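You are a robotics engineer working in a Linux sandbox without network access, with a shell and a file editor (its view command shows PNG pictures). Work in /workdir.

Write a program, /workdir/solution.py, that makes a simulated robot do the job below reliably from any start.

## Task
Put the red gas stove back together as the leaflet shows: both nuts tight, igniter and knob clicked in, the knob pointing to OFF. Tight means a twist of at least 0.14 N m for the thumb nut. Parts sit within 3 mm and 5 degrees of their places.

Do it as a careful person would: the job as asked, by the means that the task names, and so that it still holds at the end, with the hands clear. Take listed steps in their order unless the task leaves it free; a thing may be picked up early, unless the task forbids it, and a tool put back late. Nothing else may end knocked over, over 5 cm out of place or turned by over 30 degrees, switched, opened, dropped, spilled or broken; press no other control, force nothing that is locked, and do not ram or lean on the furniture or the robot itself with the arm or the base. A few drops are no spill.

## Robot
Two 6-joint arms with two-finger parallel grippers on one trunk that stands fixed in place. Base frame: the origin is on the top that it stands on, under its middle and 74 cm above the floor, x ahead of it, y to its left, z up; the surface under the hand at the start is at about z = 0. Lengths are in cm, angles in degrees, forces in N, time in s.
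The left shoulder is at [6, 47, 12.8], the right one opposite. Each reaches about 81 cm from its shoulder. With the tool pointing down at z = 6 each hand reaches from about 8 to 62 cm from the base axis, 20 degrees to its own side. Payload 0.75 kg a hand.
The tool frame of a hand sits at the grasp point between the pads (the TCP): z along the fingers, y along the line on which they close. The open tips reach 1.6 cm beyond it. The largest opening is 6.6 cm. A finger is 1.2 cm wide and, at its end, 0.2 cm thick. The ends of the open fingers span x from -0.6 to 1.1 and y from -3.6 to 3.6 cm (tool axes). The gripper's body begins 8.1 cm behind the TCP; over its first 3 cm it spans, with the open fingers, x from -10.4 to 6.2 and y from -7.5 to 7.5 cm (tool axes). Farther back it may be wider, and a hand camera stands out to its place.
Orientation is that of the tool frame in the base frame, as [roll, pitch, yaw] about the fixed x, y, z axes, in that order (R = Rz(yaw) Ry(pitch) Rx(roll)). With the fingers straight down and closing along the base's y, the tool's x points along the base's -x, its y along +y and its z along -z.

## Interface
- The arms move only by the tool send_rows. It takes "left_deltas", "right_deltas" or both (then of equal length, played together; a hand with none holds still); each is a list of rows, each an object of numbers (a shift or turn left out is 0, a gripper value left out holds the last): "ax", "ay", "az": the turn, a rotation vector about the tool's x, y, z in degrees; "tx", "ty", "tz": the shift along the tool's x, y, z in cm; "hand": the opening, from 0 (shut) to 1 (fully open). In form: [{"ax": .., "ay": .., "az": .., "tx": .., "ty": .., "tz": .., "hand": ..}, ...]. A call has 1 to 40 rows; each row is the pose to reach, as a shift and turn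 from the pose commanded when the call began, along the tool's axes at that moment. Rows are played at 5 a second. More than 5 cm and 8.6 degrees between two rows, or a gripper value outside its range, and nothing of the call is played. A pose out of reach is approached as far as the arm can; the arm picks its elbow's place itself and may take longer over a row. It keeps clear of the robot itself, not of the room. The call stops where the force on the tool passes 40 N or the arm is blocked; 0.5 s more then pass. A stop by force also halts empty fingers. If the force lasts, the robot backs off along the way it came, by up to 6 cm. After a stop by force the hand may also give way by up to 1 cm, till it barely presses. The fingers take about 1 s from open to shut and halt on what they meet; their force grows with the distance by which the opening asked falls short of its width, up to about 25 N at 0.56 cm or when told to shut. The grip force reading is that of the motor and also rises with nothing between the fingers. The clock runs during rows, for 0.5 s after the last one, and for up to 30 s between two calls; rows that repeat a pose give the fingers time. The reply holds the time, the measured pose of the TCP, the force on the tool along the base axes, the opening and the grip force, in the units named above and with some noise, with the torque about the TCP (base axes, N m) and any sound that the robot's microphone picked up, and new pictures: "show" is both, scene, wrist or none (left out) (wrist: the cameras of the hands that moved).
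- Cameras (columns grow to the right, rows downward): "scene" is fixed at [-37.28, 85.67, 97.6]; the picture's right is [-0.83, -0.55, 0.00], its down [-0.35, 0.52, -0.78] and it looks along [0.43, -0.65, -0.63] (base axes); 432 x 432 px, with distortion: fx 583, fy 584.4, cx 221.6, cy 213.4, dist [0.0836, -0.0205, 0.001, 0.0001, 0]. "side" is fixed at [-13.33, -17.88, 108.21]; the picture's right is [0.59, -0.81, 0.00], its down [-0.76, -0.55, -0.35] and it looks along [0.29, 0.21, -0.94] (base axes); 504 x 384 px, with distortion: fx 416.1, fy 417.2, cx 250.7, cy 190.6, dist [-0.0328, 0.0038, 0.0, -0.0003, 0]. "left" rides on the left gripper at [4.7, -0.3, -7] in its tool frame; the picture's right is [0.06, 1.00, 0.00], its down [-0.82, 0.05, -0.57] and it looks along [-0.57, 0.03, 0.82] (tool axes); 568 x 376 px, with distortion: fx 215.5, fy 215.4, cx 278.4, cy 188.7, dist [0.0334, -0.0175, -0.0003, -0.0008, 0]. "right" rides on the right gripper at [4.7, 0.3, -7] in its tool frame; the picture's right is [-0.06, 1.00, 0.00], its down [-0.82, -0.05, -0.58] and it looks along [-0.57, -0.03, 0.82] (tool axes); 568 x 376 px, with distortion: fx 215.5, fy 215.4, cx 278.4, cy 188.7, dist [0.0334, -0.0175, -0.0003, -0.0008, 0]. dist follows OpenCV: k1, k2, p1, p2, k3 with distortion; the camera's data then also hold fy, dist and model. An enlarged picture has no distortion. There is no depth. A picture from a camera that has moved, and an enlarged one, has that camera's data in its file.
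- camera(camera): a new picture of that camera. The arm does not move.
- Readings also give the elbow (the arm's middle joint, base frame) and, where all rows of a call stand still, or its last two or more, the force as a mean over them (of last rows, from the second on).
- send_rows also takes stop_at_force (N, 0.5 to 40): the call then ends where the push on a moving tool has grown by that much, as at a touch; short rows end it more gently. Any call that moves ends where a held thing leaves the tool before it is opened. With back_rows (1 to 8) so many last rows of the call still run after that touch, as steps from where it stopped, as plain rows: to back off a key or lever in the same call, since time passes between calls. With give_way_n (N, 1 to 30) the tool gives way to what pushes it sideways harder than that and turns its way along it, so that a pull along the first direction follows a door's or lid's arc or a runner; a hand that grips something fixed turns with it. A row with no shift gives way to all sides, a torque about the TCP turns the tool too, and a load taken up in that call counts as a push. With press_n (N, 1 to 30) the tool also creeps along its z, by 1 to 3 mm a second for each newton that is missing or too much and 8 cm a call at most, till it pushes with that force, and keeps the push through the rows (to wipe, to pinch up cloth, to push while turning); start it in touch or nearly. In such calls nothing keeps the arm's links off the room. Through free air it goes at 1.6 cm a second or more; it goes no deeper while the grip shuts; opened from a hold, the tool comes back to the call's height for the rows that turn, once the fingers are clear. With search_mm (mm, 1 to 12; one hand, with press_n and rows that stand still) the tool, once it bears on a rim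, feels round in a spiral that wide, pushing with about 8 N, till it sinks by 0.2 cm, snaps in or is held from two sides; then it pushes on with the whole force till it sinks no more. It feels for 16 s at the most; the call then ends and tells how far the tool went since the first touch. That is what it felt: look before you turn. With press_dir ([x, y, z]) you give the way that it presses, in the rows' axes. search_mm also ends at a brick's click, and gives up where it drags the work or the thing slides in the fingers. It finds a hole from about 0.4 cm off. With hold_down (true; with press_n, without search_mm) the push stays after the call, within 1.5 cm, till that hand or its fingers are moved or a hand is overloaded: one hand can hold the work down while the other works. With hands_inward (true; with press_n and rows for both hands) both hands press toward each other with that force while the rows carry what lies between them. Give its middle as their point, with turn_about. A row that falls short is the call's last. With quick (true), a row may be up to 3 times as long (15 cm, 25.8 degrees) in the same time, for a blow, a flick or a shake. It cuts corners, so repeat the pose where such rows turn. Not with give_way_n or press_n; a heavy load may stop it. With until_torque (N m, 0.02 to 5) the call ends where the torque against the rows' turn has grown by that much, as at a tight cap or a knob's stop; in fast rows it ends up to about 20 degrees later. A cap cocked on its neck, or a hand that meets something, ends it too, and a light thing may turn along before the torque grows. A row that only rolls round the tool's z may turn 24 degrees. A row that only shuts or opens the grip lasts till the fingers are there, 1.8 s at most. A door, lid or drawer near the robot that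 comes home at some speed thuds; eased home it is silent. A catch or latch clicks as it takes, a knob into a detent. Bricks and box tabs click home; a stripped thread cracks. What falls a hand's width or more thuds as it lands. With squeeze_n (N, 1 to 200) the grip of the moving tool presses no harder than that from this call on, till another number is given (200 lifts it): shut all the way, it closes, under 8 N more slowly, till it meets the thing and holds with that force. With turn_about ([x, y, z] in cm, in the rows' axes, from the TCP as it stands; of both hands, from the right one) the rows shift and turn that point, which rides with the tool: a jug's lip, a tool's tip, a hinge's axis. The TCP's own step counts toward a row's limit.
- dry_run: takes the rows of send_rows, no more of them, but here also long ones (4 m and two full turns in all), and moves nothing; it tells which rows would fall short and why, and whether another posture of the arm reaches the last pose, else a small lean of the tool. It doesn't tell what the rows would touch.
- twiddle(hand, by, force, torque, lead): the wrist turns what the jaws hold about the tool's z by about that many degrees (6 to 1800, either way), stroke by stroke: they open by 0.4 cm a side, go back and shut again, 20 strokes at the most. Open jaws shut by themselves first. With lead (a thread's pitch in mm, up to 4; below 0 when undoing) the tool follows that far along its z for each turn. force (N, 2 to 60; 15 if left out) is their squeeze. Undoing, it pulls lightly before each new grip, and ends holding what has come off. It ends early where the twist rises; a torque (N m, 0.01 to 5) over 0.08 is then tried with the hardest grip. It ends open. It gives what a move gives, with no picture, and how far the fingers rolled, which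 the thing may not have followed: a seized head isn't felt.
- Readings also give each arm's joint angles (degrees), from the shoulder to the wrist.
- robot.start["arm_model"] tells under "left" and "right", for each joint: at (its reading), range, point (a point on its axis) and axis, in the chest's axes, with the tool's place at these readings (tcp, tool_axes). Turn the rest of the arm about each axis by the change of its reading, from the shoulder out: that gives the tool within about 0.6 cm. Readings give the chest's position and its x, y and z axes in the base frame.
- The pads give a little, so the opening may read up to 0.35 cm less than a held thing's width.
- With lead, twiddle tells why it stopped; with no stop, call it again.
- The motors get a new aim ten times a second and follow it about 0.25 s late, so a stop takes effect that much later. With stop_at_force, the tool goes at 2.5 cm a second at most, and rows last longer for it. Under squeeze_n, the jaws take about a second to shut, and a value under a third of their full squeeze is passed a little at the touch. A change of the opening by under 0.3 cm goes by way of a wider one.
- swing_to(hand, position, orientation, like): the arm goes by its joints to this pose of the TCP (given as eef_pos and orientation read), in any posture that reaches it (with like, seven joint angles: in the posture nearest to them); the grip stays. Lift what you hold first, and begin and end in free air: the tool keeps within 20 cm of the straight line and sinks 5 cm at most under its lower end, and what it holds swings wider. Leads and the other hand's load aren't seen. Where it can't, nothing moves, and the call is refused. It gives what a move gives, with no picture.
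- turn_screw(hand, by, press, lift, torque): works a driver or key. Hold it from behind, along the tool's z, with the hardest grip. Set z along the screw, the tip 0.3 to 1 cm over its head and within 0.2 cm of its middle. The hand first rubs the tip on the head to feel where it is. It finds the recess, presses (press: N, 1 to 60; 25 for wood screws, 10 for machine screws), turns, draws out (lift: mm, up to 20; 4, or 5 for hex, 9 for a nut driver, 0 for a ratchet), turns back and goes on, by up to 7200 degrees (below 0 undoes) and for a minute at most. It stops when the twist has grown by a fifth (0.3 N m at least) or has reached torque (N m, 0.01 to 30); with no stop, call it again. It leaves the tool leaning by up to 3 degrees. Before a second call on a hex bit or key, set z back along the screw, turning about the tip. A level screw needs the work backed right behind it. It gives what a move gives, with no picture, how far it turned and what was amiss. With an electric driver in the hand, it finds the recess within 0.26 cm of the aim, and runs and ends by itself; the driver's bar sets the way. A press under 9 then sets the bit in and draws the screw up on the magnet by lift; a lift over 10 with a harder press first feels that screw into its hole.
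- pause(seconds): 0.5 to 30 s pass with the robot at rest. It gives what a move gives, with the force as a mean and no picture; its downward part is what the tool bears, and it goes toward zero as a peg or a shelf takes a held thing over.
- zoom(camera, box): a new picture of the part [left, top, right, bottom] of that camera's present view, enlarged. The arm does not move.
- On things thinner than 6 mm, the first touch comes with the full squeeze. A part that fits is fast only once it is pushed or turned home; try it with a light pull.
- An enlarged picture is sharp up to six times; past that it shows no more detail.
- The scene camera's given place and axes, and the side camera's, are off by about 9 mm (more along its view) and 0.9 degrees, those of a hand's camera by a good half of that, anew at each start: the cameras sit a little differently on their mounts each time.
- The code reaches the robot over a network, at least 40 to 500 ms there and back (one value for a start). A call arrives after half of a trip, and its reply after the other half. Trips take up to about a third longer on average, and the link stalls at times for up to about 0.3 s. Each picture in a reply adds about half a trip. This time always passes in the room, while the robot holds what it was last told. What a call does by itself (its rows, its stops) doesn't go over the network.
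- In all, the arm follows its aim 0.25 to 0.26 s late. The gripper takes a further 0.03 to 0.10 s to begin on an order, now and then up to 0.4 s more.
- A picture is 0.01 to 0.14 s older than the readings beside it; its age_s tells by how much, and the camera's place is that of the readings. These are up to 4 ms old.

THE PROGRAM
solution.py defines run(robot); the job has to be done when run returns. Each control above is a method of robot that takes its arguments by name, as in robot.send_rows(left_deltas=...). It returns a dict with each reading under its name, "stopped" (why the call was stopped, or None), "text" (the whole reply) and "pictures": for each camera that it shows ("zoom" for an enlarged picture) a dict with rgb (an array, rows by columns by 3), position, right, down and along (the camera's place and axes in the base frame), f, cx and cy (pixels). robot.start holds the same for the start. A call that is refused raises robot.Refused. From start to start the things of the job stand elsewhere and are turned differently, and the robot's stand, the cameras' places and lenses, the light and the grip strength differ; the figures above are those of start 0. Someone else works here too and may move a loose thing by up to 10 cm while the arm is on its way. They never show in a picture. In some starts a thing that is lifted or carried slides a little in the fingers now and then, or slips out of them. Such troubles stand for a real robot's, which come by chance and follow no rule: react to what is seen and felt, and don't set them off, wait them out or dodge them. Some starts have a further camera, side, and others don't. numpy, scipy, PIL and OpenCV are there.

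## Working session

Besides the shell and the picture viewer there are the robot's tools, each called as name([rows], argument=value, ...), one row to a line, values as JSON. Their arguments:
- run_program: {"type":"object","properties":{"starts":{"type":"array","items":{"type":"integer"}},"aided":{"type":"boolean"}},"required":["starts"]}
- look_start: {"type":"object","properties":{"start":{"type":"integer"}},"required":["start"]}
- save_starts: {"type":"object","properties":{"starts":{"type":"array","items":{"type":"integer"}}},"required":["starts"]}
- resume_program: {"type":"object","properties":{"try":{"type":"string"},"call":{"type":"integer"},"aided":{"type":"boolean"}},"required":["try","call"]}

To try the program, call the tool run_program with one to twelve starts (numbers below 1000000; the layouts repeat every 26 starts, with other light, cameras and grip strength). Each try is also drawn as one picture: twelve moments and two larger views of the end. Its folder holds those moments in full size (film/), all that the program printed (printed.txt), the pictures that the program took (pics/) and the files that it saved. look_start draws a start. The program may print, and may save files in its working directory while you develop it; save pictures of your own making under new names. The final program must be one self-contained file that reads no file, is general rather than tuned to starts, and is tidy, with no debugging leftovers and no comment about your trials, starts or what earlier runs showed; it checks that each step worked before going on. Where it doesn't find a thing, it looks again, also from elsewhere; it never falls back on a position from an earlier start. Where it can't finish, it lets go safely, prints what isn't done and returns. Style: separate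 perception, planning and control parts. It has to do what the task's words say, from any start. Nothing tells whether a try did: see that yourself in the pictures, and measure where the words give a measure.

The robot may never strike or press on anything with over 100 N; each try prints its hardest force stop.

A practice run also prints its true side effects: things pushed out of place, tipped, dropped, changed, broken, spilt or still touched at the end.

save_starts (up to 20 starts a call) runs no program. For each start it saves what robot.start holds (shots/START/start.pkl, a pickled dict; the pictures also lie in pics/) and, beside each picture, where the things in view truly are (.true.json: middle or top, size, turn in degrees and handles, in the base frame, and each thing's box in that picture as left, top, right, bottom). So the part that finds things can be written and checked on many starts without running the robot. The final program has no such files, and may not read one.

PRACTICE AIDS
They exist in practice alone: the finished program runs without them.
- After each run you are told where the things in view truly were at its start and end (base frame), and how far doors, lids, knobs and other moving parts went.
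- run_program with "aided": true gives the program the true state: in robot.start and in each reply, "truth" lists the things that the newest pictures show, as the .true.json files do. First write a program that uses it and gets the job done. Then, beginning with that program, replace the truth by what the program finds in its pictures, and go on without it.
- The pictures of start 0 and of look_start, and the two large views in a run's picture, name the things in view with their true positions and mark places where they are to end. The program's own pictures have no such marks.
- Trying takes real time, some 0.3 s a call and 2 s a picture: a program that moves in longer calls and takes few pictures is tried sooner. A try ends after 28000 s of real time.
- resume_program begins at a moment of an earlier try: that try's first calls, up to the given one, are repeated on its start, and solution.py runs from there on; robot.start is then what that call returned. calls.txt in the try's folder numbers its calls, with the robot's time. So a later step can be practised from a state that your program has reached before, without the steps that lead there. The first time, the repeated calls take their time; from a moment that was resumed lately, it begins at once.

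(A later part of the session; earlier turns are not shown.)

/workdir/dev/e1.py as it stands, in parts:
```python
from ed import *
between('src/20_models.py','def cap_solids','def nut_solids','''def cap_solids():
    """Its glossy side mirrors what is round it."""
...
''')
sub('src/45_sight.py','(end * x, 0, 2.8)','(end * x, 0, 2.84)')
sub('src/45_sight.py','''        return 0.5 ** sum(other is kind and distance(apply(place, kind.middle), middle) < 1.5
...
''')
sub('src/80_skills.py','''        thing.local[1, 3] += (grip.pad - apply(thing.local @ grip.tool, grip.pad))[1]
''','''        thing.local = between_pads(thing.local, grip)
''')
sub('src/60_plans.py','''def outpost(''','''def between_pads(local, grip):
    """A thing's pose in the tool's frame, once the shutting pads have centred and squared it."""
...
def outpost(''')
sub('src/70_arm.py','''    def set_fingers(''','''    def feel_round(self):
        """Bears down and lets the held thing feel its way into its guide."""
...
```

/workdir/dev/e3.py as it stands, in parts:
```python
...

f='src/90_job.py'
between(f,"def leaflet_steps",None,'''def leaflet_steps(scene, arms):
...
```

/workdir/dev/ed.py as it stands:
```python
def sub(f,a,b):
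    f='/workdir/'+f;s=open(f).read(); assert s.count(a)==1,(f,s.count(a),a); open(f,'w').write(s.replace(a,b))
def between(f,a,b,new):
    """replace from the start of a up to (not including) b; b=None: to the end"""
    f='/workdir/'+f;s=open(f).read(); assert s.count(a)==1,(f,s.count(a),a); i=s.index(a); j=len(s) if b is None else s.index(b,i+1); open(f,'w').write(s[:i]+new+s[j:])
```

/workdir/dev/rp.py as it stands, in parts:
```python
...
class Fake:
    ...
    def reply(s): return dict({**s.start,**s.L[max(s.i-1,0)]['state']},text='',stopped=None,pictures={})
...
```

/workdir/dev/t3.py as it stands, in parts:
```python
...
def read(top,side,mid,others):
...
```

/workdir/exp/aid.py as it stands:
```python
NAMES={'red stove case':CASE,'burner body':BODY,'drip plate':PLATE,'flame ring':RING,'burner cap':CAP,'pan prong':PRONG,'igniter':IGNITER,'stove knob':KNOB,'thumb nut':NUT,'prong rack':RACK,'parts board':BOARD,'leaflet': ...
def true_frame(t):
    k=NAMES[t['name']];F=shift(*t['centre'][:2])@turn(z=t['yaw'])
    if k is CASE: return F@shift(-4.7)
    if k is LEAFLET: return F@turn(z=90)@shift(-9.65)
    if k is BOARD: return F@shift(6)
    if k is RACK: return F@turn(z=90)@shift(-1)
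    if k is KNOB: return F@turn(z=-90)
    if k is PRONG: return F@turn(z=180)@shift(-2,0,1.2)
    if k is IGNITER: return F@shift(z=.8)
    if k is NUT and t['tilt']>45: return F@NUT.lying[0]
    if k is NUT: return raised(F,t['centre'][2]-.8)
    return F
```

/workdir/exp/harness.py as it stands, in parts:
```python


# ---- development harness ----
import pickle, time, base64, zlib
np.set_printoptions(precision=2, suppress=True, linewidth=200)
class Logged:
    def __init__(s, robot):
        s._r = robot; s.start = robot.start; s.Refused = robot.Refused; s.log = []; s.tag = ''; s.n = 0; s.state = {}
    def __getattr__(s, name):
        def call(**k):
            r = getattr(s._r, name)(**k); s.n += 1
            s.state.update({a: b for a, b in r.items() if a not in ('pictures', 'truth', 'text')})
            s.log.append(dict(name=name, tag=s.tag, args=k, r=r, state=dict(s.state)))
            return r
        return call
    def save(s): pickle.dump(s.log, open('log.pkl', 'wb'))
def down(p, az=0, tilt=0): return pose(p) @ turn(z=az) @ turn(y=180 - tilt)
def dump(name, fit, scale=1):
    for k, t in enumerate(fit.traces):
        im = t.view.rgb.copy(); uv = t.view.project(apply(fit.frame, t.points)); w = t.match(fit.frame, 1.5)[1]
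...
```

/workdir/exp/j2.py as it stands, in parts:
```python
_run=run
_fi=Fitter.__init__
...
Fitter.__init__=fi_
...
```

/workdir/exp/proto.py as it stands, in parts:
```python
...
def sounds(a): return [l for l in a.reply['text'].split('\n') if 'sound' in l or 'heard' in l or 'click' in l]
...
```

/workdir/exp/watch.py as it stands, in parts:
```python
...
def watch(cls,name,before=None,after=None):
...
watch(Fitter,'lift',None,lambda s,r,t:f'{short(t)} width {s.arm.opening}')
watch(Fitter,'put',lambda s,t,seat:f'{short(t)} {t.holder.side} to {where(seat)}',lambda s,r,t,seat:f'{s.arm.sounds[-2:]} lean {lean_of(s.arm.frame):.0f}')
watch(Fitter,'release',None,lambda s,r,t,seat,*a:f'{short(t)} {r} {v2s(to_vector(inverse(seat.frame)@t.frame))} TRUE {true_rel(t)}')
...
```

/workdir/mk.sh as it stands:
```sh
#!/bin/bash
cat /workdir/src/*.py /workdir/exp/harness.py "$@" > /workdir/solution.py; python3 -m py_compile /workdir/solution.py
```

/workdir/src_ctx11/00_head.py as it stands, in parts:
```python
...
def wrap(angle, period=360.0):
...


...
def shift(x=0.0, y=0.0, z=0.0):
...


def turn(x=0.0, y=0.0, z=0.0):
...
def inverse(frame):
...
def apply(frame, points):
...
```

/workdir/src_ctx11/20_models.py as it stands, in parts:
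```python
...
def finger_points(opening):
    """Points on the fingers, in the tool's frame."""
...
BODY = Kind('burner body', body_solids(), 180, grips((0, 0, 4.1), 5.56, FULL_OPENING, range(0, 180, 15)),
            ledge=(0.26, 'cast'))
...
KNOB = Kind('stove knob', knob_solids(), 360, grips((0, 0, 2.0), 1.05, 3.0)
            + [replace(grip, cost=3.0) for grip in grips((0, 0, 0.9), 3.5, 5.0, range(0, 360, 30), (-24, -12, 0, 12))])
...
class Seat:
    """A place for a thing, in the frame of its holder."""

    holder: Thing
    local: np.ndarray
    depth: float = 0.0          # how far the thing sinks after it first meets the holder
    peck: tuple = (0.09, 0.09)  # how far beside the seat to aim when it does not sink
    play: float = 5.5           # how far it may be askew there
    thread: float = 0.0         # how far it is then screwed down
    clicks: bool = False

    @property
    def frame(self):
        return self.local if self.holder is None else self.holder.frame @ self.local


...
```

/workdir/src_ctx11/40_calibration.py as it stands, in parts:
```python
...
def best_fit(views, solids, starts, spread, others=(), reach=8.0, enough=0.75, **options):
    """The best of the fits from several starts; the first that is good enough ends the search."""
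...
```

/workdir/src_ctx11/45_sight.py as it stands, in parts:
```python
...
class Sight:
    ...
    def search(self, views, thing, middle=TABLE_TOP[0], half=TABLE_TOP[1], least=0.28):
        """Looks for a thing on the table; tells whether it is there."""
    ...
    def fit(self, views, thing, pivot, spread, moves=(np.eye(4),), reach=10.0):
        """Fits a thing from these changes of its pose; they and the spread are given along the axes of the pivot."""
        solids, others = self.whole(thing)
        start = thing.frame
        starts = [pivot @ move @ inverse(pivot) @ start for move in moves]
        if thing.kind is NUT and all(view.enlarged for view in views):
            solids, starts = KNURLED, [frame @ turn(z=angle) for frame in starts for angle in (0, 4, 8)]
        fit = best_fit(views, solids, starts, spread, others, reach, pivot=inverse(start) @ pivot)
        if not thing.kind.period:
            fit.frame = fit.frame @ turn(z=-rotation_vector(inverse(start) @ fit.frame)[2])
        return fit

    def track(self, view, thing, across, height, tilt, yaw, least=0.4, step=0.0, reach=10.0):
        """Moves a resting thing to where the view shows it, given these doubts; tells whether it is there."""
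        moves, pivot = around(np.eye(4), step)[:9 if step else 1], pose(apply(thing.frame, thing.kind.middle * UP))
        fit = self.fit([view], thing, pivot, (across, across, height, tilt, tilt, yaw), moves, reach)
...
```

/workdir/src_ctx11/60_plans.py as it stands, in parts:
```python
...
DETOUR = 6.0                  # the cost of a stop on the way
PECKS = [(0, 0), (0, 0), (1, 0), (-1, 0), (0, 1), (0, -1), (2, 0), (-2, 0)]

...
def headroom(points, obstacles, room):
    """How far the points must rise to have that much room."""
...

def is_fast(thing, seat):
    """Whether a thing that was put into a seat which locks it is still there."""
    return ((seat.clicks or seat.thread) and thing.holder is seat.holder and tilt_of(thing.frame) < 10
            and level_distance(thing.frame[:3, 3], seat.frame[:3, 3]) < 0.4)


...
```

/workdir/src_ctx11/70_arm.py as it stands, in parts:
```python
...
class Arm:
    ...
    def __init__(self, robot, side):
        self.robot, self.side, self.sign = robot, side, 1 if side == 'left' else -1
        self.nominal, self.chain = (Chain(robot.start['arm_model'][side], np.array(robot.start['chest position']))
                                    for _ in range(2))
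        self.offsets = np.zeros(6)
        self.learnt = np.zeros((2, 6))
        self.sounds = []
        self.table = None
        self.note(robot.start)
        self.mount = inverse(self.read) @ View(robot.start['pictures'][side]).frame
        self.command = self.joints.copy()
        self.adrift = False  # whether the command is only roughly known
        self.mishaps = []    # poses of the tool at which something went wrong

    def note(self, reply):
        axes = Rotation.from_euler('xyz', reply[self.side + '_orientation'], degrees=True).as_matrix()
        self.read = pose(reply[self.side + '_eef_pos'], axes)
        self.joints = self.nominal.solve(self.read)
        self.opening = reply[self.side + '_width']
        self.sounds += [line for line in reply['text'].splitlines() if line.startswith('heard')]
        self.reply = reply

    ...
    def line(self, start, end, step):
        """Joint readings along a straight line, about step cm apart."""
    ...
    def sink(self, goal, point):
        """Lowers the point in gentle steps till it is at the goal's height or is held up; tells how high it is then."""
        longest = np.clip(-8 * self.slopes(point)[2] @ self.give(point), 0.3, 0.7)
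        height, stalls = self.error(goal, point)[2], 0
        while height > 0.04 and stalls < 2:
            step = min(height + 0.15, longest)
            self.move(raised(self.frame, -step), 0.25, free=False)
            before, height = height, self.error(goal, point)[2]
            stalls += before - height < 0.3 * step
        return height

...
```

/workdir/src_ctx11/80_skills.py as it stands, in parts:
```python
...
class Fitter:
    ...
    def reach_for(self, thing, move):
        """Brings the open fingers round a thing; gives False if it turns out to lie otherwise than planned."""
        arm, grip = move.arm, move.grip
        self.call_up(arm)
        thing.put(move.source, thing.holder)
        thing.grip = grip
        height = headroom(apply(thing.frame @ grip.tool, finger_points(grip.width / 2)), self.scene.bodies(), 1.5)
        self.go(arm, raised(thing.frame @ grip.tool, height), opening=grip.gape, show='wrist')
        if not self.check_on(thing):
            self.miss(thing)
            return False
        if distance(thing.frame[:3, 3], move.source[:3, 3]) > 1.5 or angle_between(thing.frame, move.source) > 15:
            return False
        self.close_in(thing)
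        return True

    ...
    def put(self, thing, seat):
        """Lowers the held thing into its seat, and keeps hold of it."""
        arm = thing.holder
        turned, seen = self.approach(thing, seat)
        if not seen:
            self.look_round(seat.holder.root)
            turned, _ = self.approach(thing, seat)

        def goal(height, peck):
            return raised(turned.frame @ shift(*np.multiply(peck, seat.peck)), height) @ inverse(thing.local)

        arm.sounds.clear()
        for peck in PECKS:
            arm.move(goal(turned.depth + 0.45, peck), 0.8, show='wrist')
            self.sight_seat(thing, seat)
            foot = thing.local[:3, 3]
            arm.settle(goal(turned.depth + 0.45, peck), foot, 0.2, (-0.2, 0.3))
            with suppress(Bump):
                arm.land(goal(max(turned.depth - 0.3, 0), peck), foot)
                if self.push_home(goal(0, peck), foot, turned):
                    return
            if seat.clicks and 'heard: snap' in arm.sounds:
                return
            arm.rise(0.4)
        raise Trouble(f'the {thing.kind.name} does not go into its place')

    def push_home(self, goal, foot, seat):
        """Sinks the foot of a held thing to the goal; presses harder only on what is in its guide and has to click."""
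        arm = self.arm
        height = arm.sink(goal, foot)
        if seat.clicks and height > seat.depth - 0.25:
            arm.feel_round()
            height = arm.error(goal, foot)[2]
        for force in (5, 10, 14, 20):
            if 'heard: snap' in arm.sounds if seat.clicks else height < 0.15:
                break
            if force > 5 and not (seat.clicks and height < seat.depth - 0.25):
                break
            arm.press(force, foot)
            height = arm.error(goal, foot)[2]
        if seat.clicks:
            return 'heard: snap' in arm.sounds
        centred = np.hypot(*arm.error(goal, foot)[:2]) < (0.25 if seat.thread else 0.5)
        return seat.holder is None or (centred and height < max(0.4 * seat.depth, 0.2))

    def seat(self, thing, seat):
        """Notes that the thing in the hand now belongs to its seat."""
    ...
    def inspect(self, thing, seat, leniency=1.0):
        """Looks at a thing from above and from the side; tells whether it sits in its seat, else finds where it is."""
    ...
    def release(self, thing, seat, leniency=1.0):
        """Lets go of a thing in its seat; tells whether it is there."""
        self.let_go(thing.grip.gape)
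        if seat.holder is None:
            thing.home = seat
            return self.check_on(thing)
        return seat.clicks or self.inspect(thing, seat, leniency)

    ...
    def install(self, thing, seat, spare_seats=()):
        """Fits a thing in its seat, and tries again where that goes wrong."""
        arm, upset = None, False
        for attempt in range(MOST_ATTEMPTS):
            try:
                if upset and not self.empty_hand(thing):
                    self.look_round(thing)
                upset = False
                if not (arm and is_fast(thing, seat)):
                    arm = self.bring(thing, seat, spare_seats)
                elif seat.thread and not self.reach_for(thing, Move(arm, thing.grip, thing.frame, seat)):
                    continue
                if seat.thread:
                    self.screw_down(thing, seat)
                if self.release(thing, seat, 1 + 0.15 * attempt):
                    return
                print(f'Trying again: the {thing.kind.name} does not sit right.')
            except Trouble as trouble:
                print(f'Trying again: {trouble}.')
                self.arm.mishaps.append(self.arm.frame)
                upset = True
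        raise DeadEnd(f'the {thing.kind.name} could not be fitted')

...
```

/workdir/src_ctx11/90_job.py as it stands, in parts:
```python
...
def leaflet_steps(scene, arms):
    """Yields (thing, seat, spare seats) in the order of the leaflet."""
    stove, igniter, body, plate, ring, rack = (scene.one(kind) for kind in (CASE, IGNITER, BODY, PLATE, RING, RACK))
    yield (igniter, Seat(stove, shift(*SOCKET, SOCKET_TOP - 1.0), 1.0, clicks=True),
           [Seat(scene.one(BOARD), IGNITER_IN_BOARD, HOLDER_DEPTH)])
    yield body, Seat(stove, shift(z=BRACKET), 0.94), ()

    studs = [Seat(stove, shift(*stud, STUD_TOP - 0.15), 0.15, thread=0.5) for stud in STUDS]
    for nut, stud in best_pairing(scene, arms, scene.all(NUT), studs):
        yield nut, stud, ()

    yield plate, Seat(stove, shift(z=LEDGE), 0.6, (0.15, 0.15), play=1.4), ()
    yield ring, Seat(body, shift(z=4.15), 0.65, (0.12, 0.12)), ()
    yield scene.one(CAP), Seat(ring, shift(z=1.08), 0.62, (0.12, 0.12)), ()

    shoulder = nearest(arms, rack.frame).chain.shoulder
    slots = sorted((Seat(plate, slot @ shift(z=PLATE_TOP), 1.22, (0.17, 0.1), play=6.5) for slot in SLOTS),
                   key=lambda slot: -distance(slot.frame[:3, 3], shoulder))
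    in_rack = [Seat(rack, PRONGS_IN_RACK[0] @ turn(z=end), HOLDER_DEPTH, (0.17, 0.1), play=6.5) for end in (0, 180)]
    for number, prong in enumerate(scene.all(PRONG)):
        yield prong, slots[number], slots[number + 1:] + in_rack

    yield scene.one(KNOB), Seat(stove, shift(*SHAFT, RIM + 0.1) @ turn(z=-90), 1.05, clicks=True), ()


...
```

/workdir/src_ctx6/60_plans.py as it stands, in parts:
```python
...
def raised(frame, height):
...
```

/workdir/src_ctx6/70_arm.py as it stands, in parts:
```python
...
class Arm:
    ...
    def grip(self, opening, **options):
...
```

```bash
cd /workdir/dev && cat > e12.py <<'EOF'
from ed import *
sub('src/45_sight.py','''        fit = best_fit(views, solids, starts, spread, others, reach, pivot=inverse(start) @ pivot)
        if not thing.kind.period:
''','''        fit = best_fit(views, solids, starts, spread, others, reach, pivot=inverse(start) @ pivot)
        if thing.kind in (BODY, KNOB) and 0.25 < fit.support < 0.75:  # their round part fits at any turn
            angles = sorted(wrap(np.arange(12, thing.kind.period, 12), thing.kind.period), key=abs)
            spins = [fit.frame @ turn(z=angle) for angle in angles]
            rival = best_fit(views, solids, spins, spread, others, reach, 0.88, pivot=inverse(start) @ pivot)
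            fit = rival if rival.support > fit.support + 0.09 else fit
        if not thing.kind.period:
''')
sub('src/70_arm.py',"        self.sounds = []\n","        self.latched = False  # whether the thing last handled was heard to click in, and not to come out again\n")
sub('src/70_arm.py',"""        self.sounds += [line for line in reply['text'].splitlines() if line.startswith('heard')]
""","""        heard = ' '.join(line for line in reply['text'].splitlines() if line.startswith('heard'))
        self.latched = (self.latched or 'snap' in heard) and 'pop' not in heard
""")
sub('src/70_arm.py',"while height > 0.04 and stalls < 2:","while height > 0.04 and stalls < 2 and not self.latched:")
sub('src/80_skills.py',"""        thing.grip = grip
        height = headroom(apply(thing.frame @ grip.tool, finger_points(grip.width / 2))""","""        thing.grip, arm.latched = grip, False
        height = headroom(apply(thing.frame @ grip.tool, finger_points(grip.width / 2))""")
sub('src/80_skills.py',"""            return raised(turned.frame @ shift(*np.multiply(peck, seat.peck)), height) @ inverse(thing.local)

        arm.sounds.clear()
""","""            x, y, yaw = np.multiply(peck, seat.peck)
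            return raised(turned.frame @ shift(x, y) @ turn(z=yaw), height) @ inverse(thing.local)

""")
sub('src/80_skills.py',"if seat.clicks and 'heard: snap' in arm.sounds:","if seat.clicks and arm.latched:")
sub('src/80_skills.py',"if seat.clicks and height > seat.depth - 0.25:","if seat.clicks and not arm.latched and height > seat.depth - 0.25:")
sub('src/80_skills.py',"if 'heard: snap' in arm.sounds if seat.clicks else height < 0.15:","if arm.latched if seat.clicks else height < 0.15:")
sub('src/80_skills.py',"            return 'heard: snap' in arm.sounds\n","            return arm.latched\n")
sub('src/80_skills.py',"        return seat.clicks or self.inspect(thing, seat, leniency)","        return self.arm.latched if seat.clicks else self.inspect(thing, seat, leniency)")
sub('src/80_skills.py',"if not (arm and is_fast(thing, seat)):","if not (arm and is_fast(thing, seat, arm.latched)):")
sub('src/60_plans.py','def is_fast(thing, seat):','def is_fast(thing, seat, latched):')
sub('src/60_plans.py','return ((seat.clicks or seat.thread) and thing.holder','return ((latched if seat.clicks else seat.thread) and thing.holder')
sub('src/60_plans.py','PECKS = [(0, 0), (0, 0), (1, 0), (-1, 0), (0, 1), (0, -1), (2, 0), (-2, 0)]','PECKS = [(0, 0, 0), (0, 0, 1), (0, 0, -1), (1, 0, 0), (-1, 0, 0), (0, 1, 0), (0, -1, 0), (2, 0, 0), (-2, 0, 0)]')
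between('src/20_models.py',"    depth: float = 0.0 ","    clicks: bool","""    depth: float = 0.0             # how far the thing sinks after it first meets the holder
    peck: tuple = (0.09, 0.09, 0)  # how far off in x, y and yaw to aim when it does not sink
    play: float = 5.5              # how far it may be askew there
    thread: float = 0.0            # how far it is then screwed down
""")
sub('src/90_job.py','(0.15, 0.15), play','(0.15, 0.15, 0.7), play')
sub('src/90_job.py','0.65, (0.12, 0.12))','0.65, (0.12, 0.12, 0))')
sub('src/90_job.py','0.62, (0.12, 0.12))','0.62, (0.12, 0.12, 0))')
sub('src/90_job.py','1.22, (0.17, 0.1), play','1.22, (0.17, 0.1, 0), play')
sub('src/90_job.py','HOLDER_DEPTH, (0.17, 0.1), play','HOLDER_DEPTH, (0.17, 0.1, 0), play')
sub('exp/watch.py',"f'{s.arm.sounds[-2:]} lean","f'latched={s.arm.latched} lean")
EOF
python3 e12.py && cd .. && grep -n "sounds" src/*.py exp/watch.py dev/s2.py; W=140 dev/w.sh 026_start233 0 9999 | grep -n -B14 -A6 "release nut False" | cut -c1-150; python3 - <<'EOF'
import re,glob
for f in sorted(glob.glob('/workdir/runs/026*/dev.txt')):
    t=open(f).read()
    m=re.search(r'put cap .*?release cap.*?\n',t,re.S)
    if m and m.group(0).count('land')>2: print(f);print('\n'.join(l[:110] for l in m.group(0).splitlines() if 'held' not in l and 'settle' not in l))
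EOF
```

```text
148- 187   536   settle [0.04 0.06 -0.05]
149- 190   549   settle [0.04 -0.06 0.04]
150- 192   554   settle [-0.05 0.06 -0.20]
151- 195   560   settle [-0.03 0.03 -0.11]
152- 197   563   fit 47 stove  0.73/449 [-0.09 0.04 -0.01|-0.8 -0.1 -0.1] z 0.11
153- 198   563   fit 48 nut  0.74/358 [0.05 0.06 -0.08|0.0 0.1 -0.0] z 2.80
154- 198   563   misfit nut 0.03 0.1
155- 198   563   settle [0.00 -0.05 -0.07]
156- 200   574   screw_down 0.04 0.07 0.03 0.03 0.07 0.05 0.02 0.03 0.04 0.03 0.06 0.05 0.01 0.04 0.01 0.02 0.04 0.09 0.01 0.01 0.05 0.07 0.05 0
157- 203   579   fit 49 stove  0.76/421 [0.02 0.07 -0.09|-0.3 -0.1 0.3] z 0.02
158- 205   590   fit 50 stove  0.71/689 [0.03 -0.14 0.01|0.1 -0.1 0.2] z 0.03
159- 206   590   fit 52 nut x2 0.45/506 [-0.03 -0.03 -0.06|1.5 8.7 0.0] z 2.83
160- 206   590   misfit nut 0.08 8.9
161- 206   590   fit 54 nut x2 0.55/538 [0.11 -0.07 0.21|1.5 1.4 0.0] z 3.10
162: 206   590   release nut False [-0.09 -0.10 -0.29|1.9 -1.0 -54.7] TRUE [-0.1 -5.8  3.7] foot 2.9 yaw -62 tilt 0 (mine [-0.1 -5.9  3.9] y-55 
163- 206   590 reach_for nut left lean 2 cost 0.0 to stove
164- 207   630   fit 55 stove  0.73/587 [-0.02 0.05 0.10|-0.7 -0.2 -0.3] z 0.12
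165- 207   630   fit 56 nut  0.97/62 [-0.12 0.05 -0.05|-0.0 0.0 0.0] z 3.05
166- 208   637   settle [0.05 -0.01 -0.08]
167- 209   637   fit 57 nut  0.67/352 [0.03 0.11 -0.21|-0.3 -0.2 0.0] z 2.84
168- 209   637   reach_for True
/workdir/runs/026_start224/dev.txt
put cap left to ring
 422  1449   fit 126 stove  0.77/566 [0.01 0.01 0.00|0.0 -0.8 0.1] z 0.08
 423  1449   fit 127 cap  0.90/270 [0.00 -0.01 0.01|0.1 0.8 -0.0] z 10.78
 424  1452   fit 128 stove  0.72/641 [-0.04 -0.01 0.01|-0.0 -0.6 -0.0] z 0.09
 425  1452   fit 129 cap  0.93/270 [0.00 0.00 -0.01|0.0 -0.2 0.0] z 8.88
 427  1464   land [-0.04 0.04 0.09]
 429  1468   sink [-0.04 -0.09 0.35][4.2, -5.1, 8.8]
 430  1470   press 5 z 8.26 
 432  1473   fit 130 stove  0.74/640 [0.02 -0.01 0.01|-0.1 -0.7 -0.1] z 0.09
 433  1473   fit 131 cap  0.93/270 [0.00 -0.00 -0.00|-0.0 -0.1 -0.0] z 8.90
 436  1486   land [0.03 -0.08 0.09]
 438  1490   sink [-0.08 -0.40 0.25][3.3, -4.4, 7.8]
 439  1492   press 5 z 8.17 
 441  1494   fit 132 stove  0.72/644 [-0.01 -0.01 -0.01|-0.1 -0.7 0.1] z 0.09
 442  1494   fit 133 cap  0.93/270 [-0.01 0.01 0.00|0.4 0.5 0.0] z 8.85
 446  1509   land [0.03 -0.06 0.09]
 448  1513   sink [0.03 -0.35 0.35][0.3, -0.6, 4.1]
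 449  1514   press 5 z 8.19 
 451  1517   fit 134 stove  0.70/641 [0.04 0.03 0.01|-0.0 -0.7 -0.0] z 0.10
 452  1517   fit 135 cap  0.93/270 [0.01 -0.00 0.00|-0.4 -0.5 -0.0] z 8.75
 455  1531   land [0.07 -0.11 0.08]
 457  1534   sink [0.03 -0.23 0.30][2.3, -4.5, 9.0]
 458  1536   press 5 z 8.22 
 460  1539   fit 136 stove  0.71/640 [-0.04 0.01 -0.00|0.0 -0.7 0.0] z 0.10
 461  1539   fit 137 cap  0.93/270 [0.00 -0.00 -0.00|-0.0 -0.1 -0.0] z 8.92
 466  1556   land [0.01 -0.05 0.08]
 468  1560   sink [-0.09 -0.40 0.23][5.0, -8.3, 8.6]
 469  1562   press 5 z 8.16 
 469  1562   put [] lean 15
 471  1565   fit 138 stove  0.75/711 [0.00 -0.01 -0.02|0.0 -0.6 0.1] z 0.08
 473  1571   fit 139 stove  0.73/864 [0.01 -0.01 -0.05|-0.3 0.1 -0.0] z 0.03
 474  1571   fit 141 cap x2 0.58/714 [0.07 0.01 0.03|-0.7 -0.7 0.0] z 7.85
 474  1571   misfit cap 0.07 1.0
 474  1571   release cap True [0.00 0.00 0.00|-0.0 -0.0 -15.5] TRUE [ 0.1 -0.   8.6] foot 7.8 yaw -143 tilt 0 
```

```bash
cd /workdir && ./mk.sh exp/aid.py exp/watch.py exp/j2.py && python3 -m pyflakes <(cat src/*.py) 2>&1 | head
```

```text
python3.13: No module named pyflakes
```

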